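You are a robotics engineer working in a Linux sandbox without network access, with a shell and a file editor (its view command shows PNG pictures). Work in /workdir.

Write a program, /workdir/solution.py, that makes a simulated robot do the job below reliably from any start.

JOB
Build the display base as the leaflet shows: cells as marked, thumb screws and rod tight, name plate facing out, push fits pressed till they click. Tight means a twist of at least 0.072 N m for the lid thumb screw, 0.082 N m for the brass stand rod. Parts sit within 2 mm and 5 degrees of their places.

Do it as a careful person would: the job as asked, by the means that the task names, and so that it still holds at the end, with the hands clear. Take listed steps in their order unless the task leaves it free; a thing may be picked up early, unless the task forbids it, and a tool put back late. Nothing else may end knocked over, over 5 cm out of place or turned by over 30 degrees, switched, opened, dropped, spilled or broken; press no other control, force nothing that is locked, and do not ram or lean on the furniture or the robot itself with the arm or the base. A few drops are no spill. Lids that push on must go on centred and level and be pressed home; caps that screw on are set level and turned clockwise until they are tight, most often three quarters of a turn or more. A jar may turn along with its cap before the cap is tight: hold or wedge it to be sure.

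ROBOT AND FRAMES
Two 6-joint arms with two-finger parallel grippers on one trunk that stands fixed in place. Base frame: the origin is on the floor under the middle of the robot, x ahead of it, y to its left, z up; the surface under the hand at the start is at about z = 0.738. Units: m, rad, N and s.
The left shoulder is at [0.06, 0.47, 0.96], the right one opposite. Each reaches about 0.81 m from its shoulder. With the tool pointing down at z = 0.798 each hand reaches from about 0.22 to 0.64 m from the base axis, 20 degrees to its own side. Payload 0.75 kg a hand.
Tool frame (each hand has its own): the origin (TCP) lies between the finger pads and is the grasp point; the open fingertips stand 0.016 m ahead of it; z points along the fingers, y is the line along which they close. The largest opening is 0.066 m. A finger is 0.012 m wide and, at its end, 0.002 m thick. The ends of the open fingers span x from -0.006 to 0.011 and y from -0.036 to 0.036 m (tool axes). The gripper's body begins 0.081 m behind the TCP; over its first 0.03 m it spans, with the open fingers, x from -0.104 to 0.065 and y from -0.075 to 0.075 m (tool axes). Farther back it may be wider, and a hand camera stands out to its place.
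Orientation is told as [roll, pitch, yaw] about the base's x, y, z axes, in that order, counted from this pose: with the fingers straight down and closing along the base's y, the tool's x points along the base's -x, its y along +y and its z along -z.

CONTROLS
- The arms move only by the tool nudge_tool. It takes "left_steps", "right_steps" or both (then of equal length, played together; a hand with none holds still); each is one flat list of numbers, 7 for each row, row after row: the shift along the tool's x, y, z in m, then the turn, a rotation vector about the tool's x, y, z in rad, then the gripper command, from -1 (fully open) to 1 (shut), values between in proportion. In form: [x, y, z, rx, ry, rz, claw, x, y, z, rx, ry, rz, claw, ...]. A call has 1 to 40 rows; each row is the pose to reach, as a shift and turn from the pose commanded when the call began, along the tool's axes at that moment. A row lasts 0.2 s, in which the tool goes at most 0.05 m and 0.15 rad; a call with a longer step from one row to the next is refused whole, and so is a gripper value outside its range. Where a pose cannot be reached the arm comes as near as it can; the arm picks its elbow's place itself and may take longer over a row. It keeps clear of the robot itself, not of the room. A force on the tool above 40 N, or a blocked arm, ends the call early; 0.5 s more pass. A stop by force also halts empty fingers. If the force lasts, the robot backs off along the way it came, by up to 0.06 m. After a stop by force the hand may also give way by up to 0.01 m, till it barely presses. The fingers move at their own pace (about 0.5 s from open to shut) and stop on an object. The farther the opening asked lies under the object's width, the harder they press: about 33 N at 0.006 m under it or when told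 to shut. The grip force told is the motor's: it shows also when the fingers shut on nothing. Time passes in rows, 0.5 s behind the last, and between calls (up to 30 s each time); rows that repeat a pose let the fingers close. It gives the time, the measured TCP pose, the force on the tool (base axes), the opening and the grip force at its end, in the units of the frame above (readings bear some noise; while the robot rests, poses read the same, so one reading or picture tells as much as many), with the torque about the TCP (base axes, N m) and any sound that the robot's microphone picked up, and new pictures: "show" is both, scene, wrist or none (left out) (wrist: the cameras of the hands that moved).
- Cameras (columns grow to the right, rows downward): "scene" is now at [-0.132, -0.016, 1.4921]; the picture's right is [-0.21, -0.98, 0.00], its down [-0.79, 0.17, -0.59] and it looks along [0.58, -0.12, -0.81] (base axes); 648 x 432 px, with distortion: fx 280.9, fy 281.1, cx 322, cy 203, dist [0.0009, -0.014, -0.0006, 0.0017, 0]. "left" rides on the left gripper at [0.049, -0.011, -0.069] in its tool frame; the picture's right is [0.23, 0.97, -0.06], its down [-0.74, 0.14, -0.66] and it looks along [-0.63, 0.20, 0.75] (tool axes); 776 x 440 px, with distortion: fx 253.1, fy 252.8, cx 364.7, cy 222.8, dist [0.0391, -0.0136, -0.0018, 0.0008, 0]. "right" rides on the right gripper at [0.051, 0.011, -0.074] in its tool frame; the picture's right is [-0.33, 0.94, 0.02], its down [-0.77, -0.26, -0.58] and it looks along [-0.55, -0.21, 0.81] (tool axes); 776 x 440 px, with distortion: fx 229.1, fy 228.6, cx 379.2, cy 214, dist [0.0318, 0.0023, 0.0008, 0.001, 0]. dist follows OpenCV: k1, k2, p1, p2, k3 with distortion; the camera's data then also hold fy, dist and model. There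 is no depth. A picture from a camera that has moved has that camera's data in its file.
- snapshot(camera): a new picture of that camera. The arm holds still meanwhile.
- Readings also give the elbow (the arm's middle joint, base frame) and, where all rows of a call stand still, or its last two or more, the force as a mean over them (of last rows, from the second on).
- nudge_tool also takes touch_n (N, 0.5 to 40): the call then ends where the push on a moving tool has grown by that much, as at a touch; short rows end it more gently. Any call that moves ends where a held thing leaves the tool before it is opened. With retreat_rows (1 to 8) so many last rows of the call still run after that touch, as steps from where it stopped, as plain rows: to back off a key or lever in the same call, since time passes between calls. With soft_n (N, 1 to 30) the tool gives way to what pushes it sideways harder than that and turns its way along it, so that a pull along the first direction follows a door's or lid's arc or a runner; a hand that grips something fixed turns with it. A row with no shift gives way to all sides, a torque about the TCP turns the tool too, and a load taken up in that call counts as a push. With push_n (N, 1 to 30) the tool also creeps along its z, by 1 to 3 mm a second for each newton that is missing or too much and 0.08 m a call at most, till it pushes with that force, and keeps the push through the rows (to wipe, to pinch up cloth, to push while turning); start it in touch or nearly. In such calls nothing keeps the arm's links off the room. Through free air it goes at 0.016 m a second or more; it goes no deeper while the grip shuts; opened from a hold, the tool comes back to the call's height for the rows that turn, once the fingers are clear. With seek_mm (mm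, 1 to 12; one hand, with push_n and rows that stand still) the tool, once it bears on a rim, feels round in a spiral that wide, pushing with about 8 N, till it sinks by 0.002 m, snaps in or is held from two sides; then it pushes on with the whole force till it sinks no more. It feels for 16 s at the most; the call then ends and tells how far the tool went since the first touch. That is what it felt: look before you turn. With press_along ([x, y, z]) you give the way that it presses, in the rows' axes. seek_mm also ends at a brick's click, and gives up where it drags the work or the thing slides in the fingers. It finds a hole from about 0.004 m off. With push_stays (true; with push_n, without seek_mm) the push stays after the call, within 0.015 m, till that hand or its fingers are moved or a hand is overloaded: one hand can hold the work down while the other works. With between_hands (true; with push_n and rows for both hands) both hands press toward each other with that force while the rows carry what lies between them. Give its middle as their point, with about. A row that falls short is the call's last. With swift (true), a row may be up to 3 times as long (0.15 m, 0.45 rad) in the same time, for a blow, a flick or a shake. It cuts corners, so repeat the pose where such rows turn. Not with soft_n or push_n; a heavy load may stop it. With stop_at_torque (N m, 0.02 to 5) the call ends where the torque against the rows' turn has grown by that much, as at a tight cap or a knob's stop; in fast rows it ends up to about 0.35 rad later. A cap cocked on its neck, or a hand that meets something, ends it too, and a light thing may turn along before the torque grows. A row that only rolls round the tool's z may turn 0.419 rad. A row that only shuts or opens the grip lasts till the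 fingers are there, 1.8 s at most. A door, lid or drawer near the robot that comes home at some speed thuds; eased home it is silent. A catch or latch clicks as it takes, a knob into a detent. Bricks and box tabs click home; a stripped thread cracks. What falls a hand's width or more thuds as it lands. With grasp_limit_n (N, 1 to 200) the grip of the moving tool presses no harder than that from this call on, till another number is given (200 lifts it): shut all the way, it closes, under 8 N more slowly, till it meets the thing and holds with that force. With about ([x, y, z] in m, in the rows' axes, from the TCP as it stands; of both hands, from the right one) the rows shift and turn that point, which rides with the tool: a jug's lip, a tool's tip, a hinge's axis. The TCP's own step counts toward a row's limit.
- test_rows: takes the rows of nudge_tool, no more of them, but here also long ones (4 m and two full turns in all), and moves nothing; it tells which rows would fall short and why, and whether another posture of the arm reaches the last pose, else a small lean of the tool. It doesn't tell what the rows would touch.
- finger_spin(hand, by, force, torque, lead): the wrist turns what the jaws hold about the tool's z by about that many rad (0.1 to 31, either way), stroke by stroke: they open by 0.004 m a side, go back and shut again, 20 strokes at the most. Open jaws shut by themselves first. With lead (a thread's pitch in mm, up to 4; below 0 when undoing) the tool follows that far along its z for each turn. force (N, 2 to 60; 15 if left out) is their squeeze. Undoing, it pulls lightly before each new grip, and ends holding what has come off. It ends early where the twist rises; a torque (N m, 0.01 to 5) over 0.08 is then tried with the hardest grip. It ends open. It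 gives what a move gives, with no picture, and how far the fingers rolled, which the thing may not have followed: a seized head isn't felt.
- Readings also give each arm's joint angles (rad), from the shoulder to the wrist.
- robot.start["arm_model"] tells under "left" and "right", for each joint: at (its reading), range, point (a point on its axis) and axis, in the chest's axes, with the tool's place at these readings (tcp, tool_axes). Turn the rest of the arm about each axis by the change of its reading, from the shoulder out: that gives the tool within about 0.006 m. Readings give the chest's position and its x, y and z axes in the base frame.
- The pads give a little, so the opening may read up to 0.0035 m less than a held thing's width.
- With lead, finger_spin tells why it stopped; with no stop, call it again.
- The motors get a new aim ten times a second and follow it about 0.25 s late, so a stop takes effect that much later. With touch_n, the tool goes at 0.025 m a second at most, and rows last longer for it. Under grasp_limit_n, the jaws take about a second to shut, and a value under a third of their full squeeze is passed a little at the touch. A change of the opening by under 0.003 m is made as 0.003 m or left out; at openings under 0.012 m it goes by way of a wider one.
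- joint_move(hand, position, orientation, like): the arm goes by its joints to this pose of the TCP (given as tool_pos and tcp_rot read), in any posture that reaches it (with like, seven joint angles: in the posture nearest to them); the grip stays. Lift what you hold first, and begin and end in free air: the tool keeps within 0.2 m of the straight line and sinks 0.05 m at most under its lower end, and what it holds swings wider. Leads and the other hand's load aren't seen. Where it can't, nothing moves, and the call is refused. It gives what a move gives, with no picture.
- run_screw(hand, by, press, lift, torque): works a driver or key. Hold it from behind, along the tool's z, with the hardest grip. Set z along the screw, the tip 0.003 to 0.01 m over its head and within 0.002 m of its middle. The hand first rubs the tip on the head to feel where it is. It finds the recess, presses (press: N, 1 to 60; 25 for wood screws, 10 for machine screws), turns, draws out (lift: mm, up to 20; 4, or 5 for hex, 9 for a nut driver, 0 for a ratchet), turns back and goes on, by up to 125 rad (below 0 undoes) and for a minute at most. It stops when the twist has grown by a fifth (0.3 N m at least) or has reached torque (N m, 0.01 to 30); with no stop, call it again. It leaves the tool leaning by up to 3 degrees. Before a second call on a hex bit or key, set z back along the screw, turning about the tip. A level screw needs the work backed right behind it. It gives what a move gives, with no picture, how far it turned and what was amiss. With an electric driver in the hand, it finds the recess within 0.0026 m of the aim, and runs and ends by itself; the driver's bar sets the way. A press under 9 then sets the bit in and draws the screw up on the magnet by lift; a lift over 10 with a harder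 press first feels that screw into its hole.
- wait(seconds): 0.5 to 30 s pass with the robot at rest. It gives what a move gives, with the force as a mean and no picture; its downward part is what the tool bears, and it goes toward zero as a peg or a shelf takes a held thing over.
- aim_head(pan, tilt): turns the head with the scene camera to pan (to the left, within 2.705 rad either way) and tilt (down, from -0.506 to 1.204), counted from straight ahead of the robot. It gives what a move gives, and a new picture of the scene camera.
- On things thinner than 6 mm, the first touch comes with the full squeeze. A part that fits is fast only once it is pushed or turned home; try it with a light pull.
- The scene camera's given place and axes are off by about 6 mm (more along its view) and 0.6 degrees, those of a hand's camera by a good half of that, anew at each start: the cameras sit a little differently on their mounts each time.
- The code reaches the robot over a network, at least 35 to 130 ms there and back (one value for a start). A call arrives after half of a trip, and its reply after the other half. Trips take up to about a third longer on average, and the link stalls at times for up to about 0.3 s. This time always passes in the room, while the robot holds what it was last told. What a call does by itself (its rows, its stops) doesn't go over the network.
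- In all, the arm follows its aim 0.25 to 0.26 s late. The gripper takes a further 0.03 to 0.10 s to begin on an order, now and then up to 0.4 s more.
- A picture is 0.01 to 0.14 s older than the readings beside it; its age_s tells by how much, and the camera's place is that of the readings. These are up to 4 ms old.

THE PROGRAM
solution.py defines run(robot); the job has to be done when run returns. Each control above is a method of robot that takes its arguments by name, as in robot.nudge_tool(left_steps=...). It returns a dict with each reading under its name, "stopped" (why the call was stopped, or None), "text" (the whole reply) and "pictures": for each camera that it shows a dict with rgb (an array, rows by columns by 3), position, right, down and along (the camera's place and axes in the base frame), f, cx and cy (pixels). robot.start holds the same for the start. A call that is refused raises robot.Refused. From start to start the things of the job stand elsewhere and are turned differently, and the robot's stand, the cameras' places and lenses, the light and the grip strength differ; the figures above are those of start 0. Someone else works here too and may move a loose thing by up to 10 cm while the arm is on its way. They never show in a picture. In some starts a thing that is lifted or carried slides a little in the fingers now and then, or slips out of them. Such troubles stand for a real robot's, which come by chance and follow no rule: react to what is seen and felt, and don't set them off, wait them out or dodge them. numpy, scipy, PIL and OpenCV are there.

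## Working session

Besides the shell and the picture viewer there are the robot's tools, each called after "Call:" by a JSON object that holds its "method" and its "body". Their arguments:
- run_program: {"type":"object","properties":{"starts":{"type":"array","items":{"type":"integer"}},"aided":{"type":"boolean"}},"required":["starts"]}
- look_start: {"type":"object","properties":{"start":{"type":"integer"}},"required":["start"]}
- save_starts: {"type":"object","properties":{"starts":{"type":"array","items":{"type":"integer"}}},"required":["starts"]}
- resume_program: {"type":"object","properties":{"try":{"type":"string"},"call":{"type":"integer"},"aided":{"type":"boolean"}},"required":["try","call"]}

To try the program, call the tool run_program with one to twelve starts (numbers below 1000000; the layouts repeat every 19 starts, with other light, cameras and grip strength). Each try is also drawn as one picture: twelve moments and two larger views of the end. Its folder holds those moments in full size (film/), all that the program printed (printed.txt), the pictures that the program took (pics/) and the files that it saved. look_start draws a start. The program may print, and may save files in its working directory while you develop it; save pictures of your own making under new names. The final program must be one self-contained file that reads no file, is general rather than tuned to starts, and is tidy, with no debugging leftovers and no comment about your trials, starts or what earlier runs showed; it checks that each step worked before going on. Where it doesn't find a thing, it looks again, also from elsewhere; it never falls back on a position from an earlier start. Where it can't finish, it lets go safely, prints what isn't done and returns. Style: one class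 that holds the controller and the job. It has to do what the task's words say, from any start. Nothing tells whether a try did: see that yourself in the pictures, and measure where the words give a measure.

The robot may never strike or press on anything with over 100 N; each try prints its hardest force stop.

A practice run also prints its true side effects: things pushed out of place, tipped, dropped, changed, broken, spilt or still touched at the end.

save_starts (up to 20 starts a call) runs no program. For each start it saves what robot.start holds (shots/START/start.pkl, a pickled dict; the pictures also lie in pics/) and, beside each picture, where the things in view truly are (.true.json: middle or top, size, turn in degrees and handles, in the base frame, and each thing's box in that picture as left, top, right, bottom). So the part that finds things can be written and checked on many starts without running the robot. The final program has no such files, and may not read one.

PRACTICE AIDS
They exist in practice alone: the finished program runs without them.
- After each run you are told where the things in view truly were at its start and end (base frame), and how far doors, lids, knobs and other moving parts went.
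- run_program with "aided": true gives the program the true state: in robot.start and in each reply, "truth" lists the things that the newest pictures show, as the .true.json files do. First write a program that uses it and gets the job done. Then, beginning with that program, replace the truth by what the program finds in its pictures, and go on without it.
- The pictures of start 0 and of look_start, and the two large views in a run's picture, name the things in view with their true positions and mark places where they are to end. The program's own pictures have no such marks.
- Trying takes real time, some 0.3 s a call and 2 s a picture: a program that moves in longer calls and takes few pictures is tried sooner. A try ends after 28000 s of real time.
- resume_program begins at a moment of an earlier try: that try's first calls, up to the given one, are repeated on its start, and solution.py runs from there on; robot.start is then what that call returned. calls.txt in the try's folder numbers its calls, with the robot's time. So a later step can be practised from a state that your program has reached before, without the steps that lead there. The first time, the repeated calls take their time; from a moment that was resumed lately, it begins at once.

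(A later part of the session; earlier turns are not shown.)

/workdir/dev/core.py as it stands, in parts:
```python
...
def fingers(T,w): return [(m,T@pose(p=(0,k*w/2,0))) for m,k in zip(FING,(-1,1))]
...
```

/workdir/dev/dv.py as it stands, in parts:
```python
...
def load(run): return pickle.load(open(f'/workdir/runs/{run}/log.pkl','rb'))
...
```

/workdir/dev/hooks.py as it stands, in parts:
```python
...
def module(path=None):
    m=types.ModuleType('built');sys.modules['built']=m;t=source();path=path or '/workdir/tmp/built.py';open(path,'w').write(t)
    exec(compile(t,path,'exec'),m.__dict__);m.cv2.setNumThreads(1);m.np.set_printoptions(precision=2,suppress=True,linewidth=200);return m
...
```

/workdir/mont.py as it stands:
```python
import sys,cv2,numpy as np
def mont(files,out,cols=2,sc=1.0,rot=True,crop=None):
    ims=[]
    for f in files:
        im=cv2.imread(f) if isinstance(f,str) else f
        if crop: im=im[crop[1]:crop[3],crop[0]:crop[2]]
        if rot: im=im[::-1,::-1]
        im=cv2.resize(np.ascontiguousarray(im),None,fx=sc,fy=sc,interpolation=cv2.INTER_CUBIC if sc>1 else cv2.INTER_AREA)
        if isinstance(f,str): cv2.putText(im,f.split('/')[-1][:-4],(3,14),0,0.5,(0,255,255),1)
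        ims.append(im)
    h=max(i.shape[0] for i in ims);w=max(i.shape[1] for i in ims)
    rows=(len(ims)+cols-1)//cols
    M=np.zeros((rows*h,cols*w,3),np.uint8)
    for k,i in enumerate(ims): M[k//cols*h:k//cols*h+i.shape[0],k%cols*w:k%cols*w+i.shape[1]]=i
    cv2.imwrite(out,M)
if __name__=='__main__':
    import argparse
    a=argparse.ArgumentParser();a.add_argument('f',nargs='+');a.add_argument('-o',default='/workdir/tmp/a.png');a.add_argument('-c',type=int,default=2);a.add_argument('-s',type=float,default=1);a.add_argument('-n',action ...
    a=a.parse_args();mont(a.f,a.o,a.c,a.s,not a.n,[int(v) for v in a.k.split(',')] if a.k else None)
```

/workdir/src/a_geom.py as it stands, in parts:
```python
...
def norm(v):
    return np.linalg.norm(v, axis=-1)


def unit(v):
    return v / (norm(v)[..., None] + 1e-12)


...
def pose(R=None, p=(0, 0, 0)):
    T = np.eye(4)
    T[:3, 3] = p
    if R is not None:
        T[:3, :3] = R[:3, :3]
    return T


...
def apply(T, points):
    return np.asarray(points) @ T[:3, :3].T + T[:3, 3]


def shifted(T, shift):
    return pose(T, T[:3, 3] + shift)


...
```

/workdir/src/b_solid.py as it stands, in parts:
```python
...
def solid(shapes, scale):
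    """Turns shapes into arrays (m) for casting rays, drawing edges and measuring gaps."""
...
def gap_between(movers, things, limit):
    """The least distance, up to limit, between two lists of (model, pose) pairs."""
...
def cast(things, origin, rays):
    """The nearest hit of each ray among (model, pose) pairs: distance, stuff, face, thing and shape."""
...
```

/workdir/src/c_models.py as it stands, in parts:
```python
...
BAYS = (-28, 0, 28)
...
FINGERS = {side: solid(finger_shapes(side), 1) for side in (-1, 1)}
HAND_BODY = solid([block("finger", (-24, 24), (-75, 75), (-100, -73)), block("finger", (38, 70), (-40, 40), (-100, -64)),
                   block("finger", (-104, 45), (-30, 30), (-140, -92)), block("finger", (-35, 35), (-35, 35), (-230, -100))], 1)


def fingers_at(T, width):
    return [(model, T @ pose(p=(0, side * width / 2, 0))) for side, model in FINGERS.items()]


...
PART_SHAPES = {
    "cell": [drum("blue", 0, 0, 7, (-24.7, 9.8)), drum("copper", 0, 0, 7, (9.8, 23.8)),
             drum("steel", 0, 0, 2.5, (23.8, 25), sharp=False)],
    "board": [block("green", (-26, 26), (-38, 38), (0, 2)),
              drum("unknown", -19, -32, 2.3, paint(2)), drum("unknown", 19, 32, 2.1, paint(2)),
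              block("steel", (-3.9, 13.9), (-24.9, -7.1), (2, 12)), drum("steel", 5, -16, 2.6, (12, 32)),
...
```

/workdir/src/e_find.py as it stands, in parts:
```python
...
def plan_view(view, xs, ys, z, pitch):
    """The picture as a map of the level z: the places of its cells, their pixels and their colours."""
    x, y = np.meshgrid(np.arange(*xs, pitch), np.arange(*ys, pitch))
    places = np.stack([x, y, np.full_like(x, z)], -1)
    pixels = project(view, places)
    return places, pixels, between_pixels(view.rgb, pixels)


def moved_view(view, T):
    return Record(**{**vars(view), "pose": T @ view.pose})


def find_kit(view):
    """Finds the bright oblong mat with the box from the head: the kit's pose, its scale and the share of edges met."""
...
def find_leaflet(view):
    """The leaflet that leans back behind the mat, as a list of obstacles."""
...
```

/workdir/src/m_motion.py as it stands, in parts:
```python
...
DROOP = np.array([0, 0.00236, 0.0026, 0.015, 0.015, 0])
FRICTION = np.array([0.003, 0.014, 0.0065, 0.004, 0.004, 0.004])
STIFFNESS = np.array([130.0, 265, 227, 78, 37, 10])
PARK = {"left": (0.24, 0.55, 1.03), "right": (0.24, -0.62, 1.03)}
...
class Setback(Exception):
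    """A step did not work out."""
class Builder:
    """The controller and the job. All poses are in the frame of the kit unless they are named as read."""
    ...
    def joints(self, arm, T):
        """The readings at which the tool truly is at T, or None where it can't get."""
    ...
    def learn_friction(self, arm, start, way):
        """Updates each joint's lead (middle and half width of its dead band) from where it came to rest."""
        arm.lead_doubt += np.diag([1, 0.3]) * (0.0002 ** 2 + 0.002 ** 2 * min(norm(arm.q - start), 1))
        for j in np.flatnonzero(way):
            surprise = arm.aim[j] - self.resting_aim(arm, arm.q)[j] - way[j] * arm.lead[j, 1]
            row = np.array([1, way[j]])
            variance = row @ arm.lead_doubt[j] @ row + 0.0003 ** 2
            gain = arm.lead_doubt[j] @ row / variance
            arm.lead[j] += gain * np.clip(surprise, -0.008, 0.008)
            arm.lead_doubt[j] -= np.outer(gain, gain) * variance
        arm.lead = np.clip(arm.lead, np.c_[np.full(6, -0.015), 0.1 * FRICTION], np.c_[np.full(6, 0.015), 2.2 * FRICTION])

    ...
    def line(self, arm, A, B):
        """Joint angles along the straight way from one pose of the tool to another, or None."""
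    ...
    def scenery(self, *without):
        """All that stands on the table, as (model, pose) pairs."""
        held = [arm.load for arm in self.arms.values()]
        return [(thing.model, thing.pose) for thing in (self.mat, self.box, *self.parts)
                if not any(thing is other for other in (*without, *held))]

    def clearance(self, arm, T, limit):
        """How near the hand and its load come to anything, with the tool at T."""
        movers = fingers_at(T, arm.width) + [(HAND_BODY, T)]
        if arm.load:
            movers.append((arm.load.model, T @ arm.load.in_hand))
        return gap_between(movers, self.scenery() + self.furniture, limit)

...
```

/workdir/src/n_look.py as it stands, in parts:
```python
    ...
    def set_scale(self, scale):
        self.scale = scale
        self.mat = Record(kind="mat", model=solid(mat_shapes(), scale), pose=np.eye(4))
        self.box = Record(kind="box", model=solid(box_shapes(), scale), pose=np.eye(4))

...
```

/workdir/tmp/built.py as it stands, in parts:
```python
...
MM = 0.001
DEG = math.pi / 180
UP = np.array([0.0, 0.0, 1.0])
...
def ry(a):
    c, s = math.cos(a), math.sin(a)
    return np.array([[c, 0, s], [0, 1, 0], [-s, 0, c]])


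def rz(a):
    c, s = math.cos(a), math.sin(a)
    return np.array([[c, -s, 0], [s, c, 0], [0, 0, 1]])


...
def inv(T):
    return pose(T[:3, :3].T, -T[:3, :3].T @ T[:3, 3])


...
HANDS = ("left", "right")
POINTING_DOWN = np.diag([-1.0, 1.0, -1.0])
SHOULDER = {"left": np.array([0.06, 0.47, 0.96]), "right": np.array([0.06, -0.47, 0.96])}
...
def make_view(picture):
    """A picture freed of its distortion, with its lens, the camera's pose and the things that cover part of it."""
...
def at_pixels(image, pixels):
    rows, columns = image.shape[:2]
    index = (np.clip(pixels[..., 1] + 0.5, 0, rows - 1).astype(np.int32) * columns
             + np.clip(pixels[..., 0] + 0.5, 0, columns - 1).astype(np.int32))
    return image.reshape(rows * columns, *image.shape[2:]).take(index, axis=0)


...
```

```bash
cd /workdir && python3 - <<'E'
p='src/c_models.py';t=open(p).read()
t=t.replace('''def fingers_at(T, width):
    return [(model, T @ pose(p=(0, side * width / 2, 0))) for side, model in FINGERS.items()]
''','''TIP = np.array([3.8, 0, 16.2]) * MM


def fingers_at(T, width):
    return [(model, T @ pose(p=(0, side * width / 2, 0))) for side, model in FINGERS.items()]


def hand_at(T, width):
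    """All of a hand that can touch; the pads stand a millimetre beyond the fingers that are seen."""
    return fingers_at(T @ pose(p=MM * UP), width) + [(HAND_BODY, T)]
''').replace('''(-230, -100))], 1)


TIP''','''(-230, -100))], 1)
TIP''')
t=t.rstrip()+'''
COUNTS = {**dict.fromkeys(PART_SHAPES, 1), "cell": 3, "screw": 2, "lamp": 2}
# In how many turns about its z axis a part looks and fits the same.
ROUND = 24
SYMMETRY = {**dict.fromkeys(PART_SHAPES, ROUND), "board": 1, "flasher": 2, "lid": 1, "plate": 1}
# Where a part is gripped: the point, the closing directions about z (degrees), its width, how far the tips pass it.
GRIPS = {
    "cell": [((0, 0, z), (0,), 14, (4.5, 3)) for z in (-11, 11, 0)],
    "board": [((5, -16, 7), (0, 90, 180, 270), 17.8, (3.5, 2, 0.5))],
    "flasher": [((0, 0, 5), (0,), 14, (3.5, 2, 0.5)), ((0, 0, 5), (90,), 26, (3.5, 2, 0.5))],
    "lid": [((0, 0, 11.5), range(0, 360, 15), 25.8, (5, 3, 1.5))],
    "screw": [((0, 0, 20), (0,), 15.8, (5, 3.5))],
    "lamp": [((0, 0, 10), (0,), 18, (6, 3.5))],
    "cap": [((0, 0, 8), (0,), 20, (5, 3))],
    "plate": [((x, 0, 18), (0, 180), 3, (6.5, 4)) for x in (0, -14, 14)],
    "rod": [((0, 0, 110), (0,), 11.8, (9, 3.5))],
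    "mount": [((0, 0, 17.5), (0,), 32, (6, 3.5))],
}
# The leaflet's steps: the part, what it goes on, its place there and how far above that it first touches.
STEPS = [*(("cell", "box", pose(ry(math.pi / 2), (-42, y, 19)), 9) for y in BAYS),
         ("board", "box", pose(p=(41, 0, 14)), 6),
         ("flasher", "board", pose(p=(-3, 18, 3.3)), 6),
         ("lid", "box", pose(p=(0, 0, 29)), 17),
         *(("screw", "box", pose(p=(x, 0, 22)), 12) for x in (82, -82)),
         *(("lamp", "lid", pose(p=(x, 32, 5)), 8) for x in (-52, 52)),
         ("cap", "board", pose(p=(5, -16, 22)), 10),
         ("plate", "lid", pose(p=(-37, -40, 5)), 8),
         ("rod", "lid", pose(p=(0, 0, -6.7)), 25),
         ("mount", "rod", pose(p=(0, 0, 124.5)), 9)]


'''
open(p,'w').write(t)
p='src/m_motion.py';t=open(p).read()
t=t.replace("movers = fingers_at(T, arm.width) + [(HAND_BODY, T)]","movers = hand_at(T, arm.width)")
t=t.replace("STIFFNESS = np.array([130.0, 265, 227, 78, 37, 10])","STIFFNESS = np.array([130.0, 265, 227, 78, 44, 10])")
t=t.replace("FRICTION = np.array([0.003, 0.014, 0.0065, 0.004, 0.004, 0.004])","FRICTION = np.array([0.003, 0.0135, 0.0055, 0.0035, 0.003, 0.003])")
t=t.replace("np.diag([1, 0.3]) * (0.0002 ** 2 + 0.002 ** 2 * min(norm(arm.q - start), 1))","np.diag([1, 0.1]) * (0.0002 ** 2 + 0.0012 ** 2 * min(norm(arm.q - start), 1))").replace("@ row + 0.0003 ** 2","@ row + 0.002 ** 2")
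open(p,'w').write(t)
E
cat > src/o_plan.py <<'E'
    # ------------------------------------------------------------ choosing grasps

    def grasps(self, kind):
        """All ways to take a part: the tool's turn in the part's frame and what GRIPS tells."""
        return [Record(R=rz(angle * DEG) @ ry(pitch * DEG) @ POINTING_DOWN, point=np.array(point) * self.scale * MM,
                       width=width * self.scale * MM, depths=np.array(depths) * MM, cost=0.1 * rank)
                for rank, (point, angles, width, depths) in enumerate(GRIPS[kind])
                for angle in angles for pitch in np.arange(-135, 136, 7.5)]

    def grasp_pose(self, grasp, P, depth):
        """The pose of the tool that grips a part lying at P."""
        return P @ pose(grasp.R, grasp.point) @ pose(p=depth * UP - TIP)

    def strain(self, q, T):
        """How awkward a posture is."""
        tilt = math.acos(np.clip(-T[2, 2], -1, 1))
        return (tilt ** 2 + 0.3 * tilt + 3 * max(0.75 - q[2], 0) + 3 * max(0.5 - q[4], 0)
                + 2 * max(abs(q[5]) - 2.7, 0) + 0.02 * abs(q[5]))

    def station(self, part, P, margin=4 * MM):
        """How each arm can hold a part at P, as {(hand, grasp): [(cost, part pose)]}, leaving obstacles for later."""
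        fold, ways = SYMMETRY[part.kind], {}
        poses = [P @ pose(rz(2 * math.pi * k / fold)) for k in range(fold)]
        for (number, grasp), S in itertools.product(enumerate(self.grasps(part.kind)), poses):
            _, slant, rise = S[2, :3] @ grasp.R
            if rise < 0.05 and abs(slant) < 0.55:
                T = self.grasp_pose(grasp, S, grasp.depths[0])
                for arm in self.arms.values():
                    q = self.joints(arm, T)
                    if q is not None and q[2] > 0.5 and abs(q[5]) < 2.95:
                        ways.setdefault((arm.hand, number), []).append((self.strain(q, T) + 4 * slant ** 2, S))
        return Record(pose=P, margin=margin, checked={}, obstacles=self.scenery(part) + self.furniture,
                      ways={key: sorted(way, key=lambda option: option[0]) for key, way in ways.items()})

    def clear_way(self, station, key, grasp, depth):
        """The cheapest way of a station for one arm and grasp in which the hand has room: (cost, part pose) or None."""
        if (key, depth) not in station.checked:
            arm, best = self.arms[key[0]], None
            for cost, S in station.ways[key]:
                if best and cost >= best[0]:
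                    break
                T = self.grasp_pose(grasp, S, depth)
                room = self.room(T, grasp.width + 2 * station.margin, station.obstacles)
                if room < 0.8 * MM:
                    room, cost = self.room(T, grasp.width + 3.5 * MM, station.obstacles), cost + 0.6
                cost += 0.2 * max(2 - room / MM, 0)
                if room > 0.3 * MM and (not best or cost < best[0]) and self.line(arm, T, shifted(T, 0.05 * UP)):
                    best = (cost, S)
            station.checked[key, depth] = best
        return station.checked[key, depth]

    def room(self, T, width, obstacles):
        """The gap left round the hand at T and on its way up from there; its body needs more than its fingers."""
        gap = 3 * MM
        for rise in (0, 0.012, 0.035):
            *fingers, body = hand_at(shifted(T, rise * UP), width)
            gap = min(gap_between([body], obstacles, gap + 4 * MM) - 4 * MM, gap_between(fingers, obstacles, gap))
            if gap < 0:
                break
        return gap

    def link(self, part, start, end):
        """The best single grasp that takes a part from one station to another, or None."""
        grasps, best = self.grasps(part.kind), None
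        keys = sorted((start.ways[key][0][0] + end.ways[key][0][0] + grasps[key[1]].cost, key)
                      for key in start.ways if key in end.ways)
        for least, key in keys:
            grasp = grasps[key[1]]
            for rank, depth in enumerate(grasp.depths):
                if best and least + 0.15 * rank + 0.05 >= best.cost:
                    break
                own = hand_at(self.grasp_pose(grasp, np.eye(4), depth), grasp.width + 8 * MM)
                if gap_between(own, [(part.model, np.eye(4))], MM) < 0.6 * MM:
                    continue
                pick = self.clear_way(start, key, grasp, depth)
                place = pick and self.clear_way(end, key, grasp, depth)
                if place and (not best or pick[0] + place[0] + grasp.cost + 0.15 * rank < best.cost):
                    best = Record(cost=pick[0] + place[0] + grasp.cost + 0.15 * rank, arm=self.arms[key[0]], grasp=grasp,
                                  depth=depth, start=pick[1], end=place[1], final=True)
        return best

    def free_spots(self, part):
        """Places on the mat with room to put a part down, those within easy reach of both arms first."""
        shoulders = np.array([apply(inv(self.kit), SHOULDER[hand])[:2] for hand in HANDS])
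        size = norm(part.model.high - part.model.low) / 2
        x, y = np.meshgrid(np.arange(-0.36, 0.37, 0.015), np.arange(-0.135, 0.1, 0.015))
        spots = np.c_[x.ravel(), y.ravel(), np.full(x.size, MM)]
        room = np.minimum(0.4 * self.scale - abs(spots[:, 0]), 0.15 * self.scale - abs(spots[:, 1] + 0.02)) + 0.01
        spots = apply(self.mat.pose, spots)
        for model, T in self.scenery(part):
            points = apply(T, model.frame)
            points = points[points[:, 2] > MM, :2][::2]
            room = np.minimum(room, norm(spots[:, None, :2] - points).min(1, initial=1))
        cost = norm(spots[:, None, :2] - shoulders).max(1) + 4 * np.maximum(size + 0.03 - room, 0)
        chosen = []
        for spot in spots[np.argsort(cost)][room[np.argsort(cost)] > size + 0.005]:
            if len(chosen) < 5 and all(norm(spot - other) > 0.06 for other in chosen):
                chosen.append(spot * (1, 1, 0))
        return chosen

    def route(self, part, goal):
        """The next carry toward a goal: straight there, or else to a spot from which one more carry will do."""
        start, end = self.station(part, part.pose), self.station(part, goal, 2.5 * MM)
        best = self.link(part, start, end)
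        for spot in self.free_spots(part):
            if best and best.cost < (1.9 if best.final else 5):
                break
            for rest in rest_poses(part.kind, self.scale, 8):
                between = self.station(part, shifted(rest, spot))
                first = self.link(part, start, between)
                second = first and self.link(part, between, end)
                if second and (not best or 0.6 * first.cost + second.cost + 0.7 < best.cost):
                    best = first
                    best.cost, best.final = 0.6 * first.cost + second.cost + 0.7, False
            if best:
                break
        if not best:
            raise Setback(f"no grasp takes the {part.kind} to its place")
        return best

E
cat >> src/c_models.py <<'E'
def rest_poses(kind, scale, turns):
    """The ways in which a part can lie on a level top, with its middle over the origin."""
    corners = np.concatenate([shape.corners for shape in PART_SHAPES[kind]]) * scale * MM
    middle, radius = (corners.max(0) + corners.min(0)) / 2, corners[:, 0].max()
    yaws = [pose(rz(2 * math.pi * k / turns)) for k in range(turns)]
    if SYMMETRY[kind] < ROUND:
        return yaws[:turns // SYMMETRY[kind]]
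    lying = [yaw @ pose(ry(math.pi / 2), (-middle[2], 0, radius)) for yaw in yaws]
    return lying if kind in ("cell", "screw", "rod") else [np.eye(4), *lying]


E
cat > dev/mock.py <<'E'
from hooks import *
NAMES={'base lid':'lid','name plate':'plate','battery cell':'cell','dimmer board':'board','flasher module':'flasher','lid thumb screw':'screw','dimmer cap':'cap','uplight lamp':'lamp','brass stand rod':'rod','hull mount':'mount'}
def truths(st):
    L=[]
    for c in ('scene','left','right'):
        for t in json.load(open(f'/workdir/shots/{st%19}/pics/000_{c}.true.json'))['things']:
            if not any(t['name']==u['name'] and t['centre']==u['centre'] for u in L): L.append(t)
    return L
def true_kit(m,L):
    tr={t['name']:t for t in L};b=tr['display base box']
    return m.pose(m.rz(b['yaw']*m.DEG),(*b['centre'][:2],b['foot_top_z'][0])),tr['display base board']['size'][0]/.8
def true_parts(m,L,s):
    K,_=true_kit(m,L);out=[];np=m.np
    for t in L:
        k=NAMES.get(t['name'])
        if not k: continue
        mod=m.solid(m.PART_SHAPES[k],s);R=m.rz(t['yaw']*m.DEG)
        if k=='cell': R=R@m.ry(np.pi/2)
        elif t['tilt']>50: R=R@m.rz(np.pi/2)@m.ry(np.pi/2)
        out.append(m.Record(kind=k,model=mod,pose=m.inv(K)@m.pose(R,t['centre'])@m.pose(p=-(mod.low+mod.high)/2),tilt=t['tilt'],seat=None))
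    return out
def mock(m,st):
    L=truths(st);b=m.Builder(m.Record(start=pickle.load(open(f'/workdir/shots/{st}/start.pkl','rb'))));b.kit,s=true_kit(m,L);b.set_scale(s)
    b.parts=true_parts(m,L,s);v=m.make_view(b.robot.start['pictures']['scene']);b.furniture=m.find_leaflet(m.moved_view(v,m.inv(m.find_kit(v)[0])));return b
E
cat > tmp/t2.py <<'E'
import sys; sys.path.insert(0,'/workdir/dev')
from mock import *
m=module('/workdir/tmp/built%s.py'%sys.argv[1]);globals().update(vars(m))
for st in map(int,sys.argv[1:]):
    b=mock(m,st);t=time.time();o=[]
    for kind,on,P,_ in STEPS:
        p=[p for p in b.parts if p.kind==kind and p.seat is None][0];sup=b.box if on=='box' else [q for q in b.parts if q.kind==on][0]
        G=sup.pose@pose(P,P[:3,3]*b.scale*MM);d=kind[:3]+':'
        for k in range(3):
            try: r=b.route(p,G)
            except Setback: d+='FAIL';break
            d+=r.arm.hand[0].upper()+'%d/%d'%tuple(np.arccos(-b.grasp_pose(r.grasp,S,r.depth)[2,2].clip(-1,1))/DEG for S in (r.start,r.end));p.pose=r.end
            if r.final:
                d+='(%.1f)'%r.cost*int(r.cost>2);break
        p.pose=G;p.seat=1;o.append(d)
    print(st,' '.join(o),'%.0fs'%(time.time()-t),flush=True)
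E
python3 tmp/t2.py 0 1 2 3 4 5 6 7 8 9 > tmp/o1.txt 2>&1 & python3 tmp/t2.py 10 11 12 13 14 15 16 17 18 > tmp/o2.txt 2>&1; wait; cat tmp/o1.txt tmp/o2.txt
```

```text
0 cel:L22/22 cel:L0/0R7/7 cel:R30/30 boa:L0/0R0/0 fla:L0/0R0/0 lid:R0/0 scr:R37/52(2.1) scr:R0/0L45/45 lam:R14/14 lam:R29/29 cap:R0/0 pla:R0/0 rod:L37/37 mou:L37/37 10s
1 cel:L29/29 cel:R0/0 cel:L0/0R7/7 boa:L0/0R0/0 fla:L29/29R0/0 lid:R0/0 scr:R37/52 scr:L30/59(2.2) lam:L37/37 lam:R0/0 cap:R0/0 pla:R0/0 rod:L45/45 mou:L45/45 8s
2 cel:L7/7 cel:R7/7 cel:L0/14 boa:L29/29 fla:L22/22R0/0 lid:R0/0 scr:R22/67(2.3) scr:R45/45(2.1) lam:R14/14 lam:R0/0 cap:L29/29 pla:R0/0 rod:L22/22 mou:R14/14 10s
3 cel:R7/7 cel:R30/30 cel:L14/14R0/0 boa:L14/14R14/14 fla:R22/22 lid:R0/0 scr:R45/45(2.1) scr:R45/45(2.1) lam:R7/7 lam:R0/0 cap:R0/0 pla:R0/0 rod:L52/52(2.4) mou:L14/14R0/0 13s
4 cel:R0/0 cel:L0/0R0/0 cel:L0/0R0/0 boa:R0/0 fla:R7/7 lid:R0/0 scr:R0/0R45/45 scr:R7/7L45/45 lam:R0/0 lam:R7/7 cap:R29/29 pla:R7/7 rod:L52/52(2.4) mou:R14/14 16s
5 cel:L7/7 cel:L14/14 cel:L22/22 boa:L7/7R0/0 fla:L7/7R0/0 lid:R7/7 scr:R45/45(2.1) scr:R37/52(2.1) lam:R22/22 lam:L37/37 cap:R0/0 pla:R7/7 rod:L29/29 mou:L29/29 8s
6 cel:L7/7R0/0 cel:L7/7R0/0 cel:R0/0 boa:R37/37 fla:FAIL lid:R0/0 scr:R45/45(2.1) scr:R45/45(2.1) lam:R14/14 lam:R0/0 cap:R0/0 pla:R0/0 rod:R52/52(2.5) mou:R7/7 13s
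7 cel:L14/14 cel:L22/22 cel:L14/14R22/22 boa:L0/0R0/0 fla:R22/22 lid:R7/7 scr:R45/45 scr:R30/59(2.0) lam:R22/22 lam:R0/0 cap:L37/37 pla:R7/7 rod:L37/37 mou:L37/37 7s
8 cel:R7/7 cel:R0/0 cel:L0/0R0/0 boa:L14/14R14/14 fla:L7/7R0/0 lid:R0/0 scr:L0/0R45/45(2.1) scr:R0/0L52/37(2.1) lam:R0/0 lam:R0/0 cap:L14/14R45/45 pla:R0/0 rod:R52/52(2.5) mou:R29/29 21s
9 cel:L14/14 cel:L0/0 cel:L0/0 boa:L14/14 fla:L22/22 lid:R0/0 scr:R37/52(2.1) scr:R37/52(2.1) lam:R14/14 lam:R0/0 cap:L14/14 pla:R0/0 rod:L14/14 mou:L14/14 9s
10 cel:L29/29 cel:L0/0R0/0 cel:L0/0R0/0 boa:L7/7R0/0 fla:L22/22R0/0 lid:R0/0 scr:R0/0R45/45(2.1) scr:R45/45 lam:R0/0 lam:R0/0 cap:L7/7R0/0 pla:R0/0 rod:L45/45(2.2) mou:R29/29 18s
11 cel:L0/14 cel:L22/22 cel:L29/29 boa:R14/14 fla:L7/7R0/0 lid:R0/0 scr:R45/45(2.0) scr:R45/45 lam:R7/7 lam:L0/0R0/0 cap:R0/0 pla:R0/0 rod:L29/29 mou:L37/37 12s
12 cel:L29/29R0/0 cel:L0/0R0/0 cel:L14/14R7/7 boa:R29/29 fla:R14/14 lid:R0/0 scr:R45/45(2.1) scr:R37/52(2.1) lam:R14/14 lam:L29/29R0/0 cap:R0/0 pla:R0/0 rod:L37/37 mou:R0/0 15s
13 cel:L0/0 cel:L7/7 cel:L7/7 boa:L22/22 fla:L29/29 lid:R7/7 scr:R37/52(2.1) scr:R22/67(2.4) lam:R22/22 lam:L29/29 cap:R0/0 pla:R7/7 rod:L22/22 mou:L37/37 7s
14 cel:L0/0R0/0 cel:R16/7 cel:R7/7 boa:L0/0R0/0 fla:L0/0R0/0 lid:R0/0 scr:R37/52(2.1) scr:R45/45(2.1) lam:R7/7 lam:R37/37 cap:R0/0 pla:R0/0 rod:L37/37 mou:L37/37 10s
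15 cel:L14/14 cel:L7/16 cel:FAIL boa:L0/0R22/22 fla:L0/0R22/22 lid:R22/22 scr:R37/52(2.2) scr:R15/0R52/37(2.1) lam:L22/22 lam:R14/14 cap:R7/7 pla:R22/22 rod:L29/29 mou:L37/37 43s
16 cel:L22/22 cel:L0/0R7/7 cel:L0/0R14/14 boa:L0/0R0/0 fla:L29/29R0/0 lid:R0/0 scr:R46/45(2.3) scr:R45/45 lam:R14/14 lam:R0/0 cap:L45/45 pla:R0/0 rod:L37/37 mou:L37/37 10s
17 cel:L22/22 cel:R21/14 cel:L0/0R0/0 boa:L0/0R0/0 fla:R14/14 lid:R0/0 scr:R0/0R45/45 scr:R0/0L45/45 lam:R0/0 lam:R0/0 cap:L0/0R0/0 pla:R0/0 rod:L45/45 mou:L45/45 17s
18 cel:L14/14 cel:L22/22 cel:L7/7R7/7 boa:L0/0R0/0 fla:L22/22R0/0 lid:R0/0 scr:R37/52(2.1) scr:R37/52(2.1) lam:R14/14 lam:R0/0 cap:R0/0 pla:R0/0 rod:L37/37 mou:L37/37 11s
```

```bash
cd /workdir && cat >> dev/mock.py <<'E'
def load_run(m,run,name='survey'):
    np=m.np;b=m.Builder.__new__(m.Builder);d=pickle.load(open(f'/workdir/runs/{run}/state_{name}.pkl','rb'));d.pop('_truth');vars(b).update(d);b.set_scale(b.scale)
    V=pickle.load(open(f'/workdir/runs/{run}/views.pkl','rb'))
    for v in V: v.rgb=v.rgb.astype(np.float32);v.log=np.log(v.rgb+12);v.arm=b.arms[v.arm]
    return b,V
E
cat > tmp/t3.py <<'E'
import sys; sys.path.insert(0,'/workdir/dev'); sys.path.insert(0,'/workdir')
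from mock import *
from mont import mont
m=module();globals().update(vars(m));ims=[]
for run in ('007_start0','007_start13'):
    b,V=load_run(m,run);N=0;best=None
    for v in V:
        pl,px,rgb=plan_view(v,(-.56,.56),(-.24,.24),0,MM*1.25);e=v.pose[:3,3];d=pl-e
        ok=at_pixels(v.valid,px)&(cast(v.cover,e,unit(d).reshape(-1,3))[0].reshape(pl.shape[:2])>1);q=ok*e[2]/norm(d)**2.5;N=N+(ok&(norm(d)<.42))
        if best is None: best=q;im=rgb
        else: im=np.where((q>best)[...,None],rgb,im);best=np.maximum(q,best)
    ims+=[im[::-1,:,::-1].astype(np.uint8),cv2.applyColorMap((N[::-1]*28).clip(0,255).astype(np.uint8),cv2.COLORMAP_JET)]
mont(ims,'/workdir/tmp/a.png',2,1,False)
E
python3 tmp/t3.py
```

```text
(no output)
```

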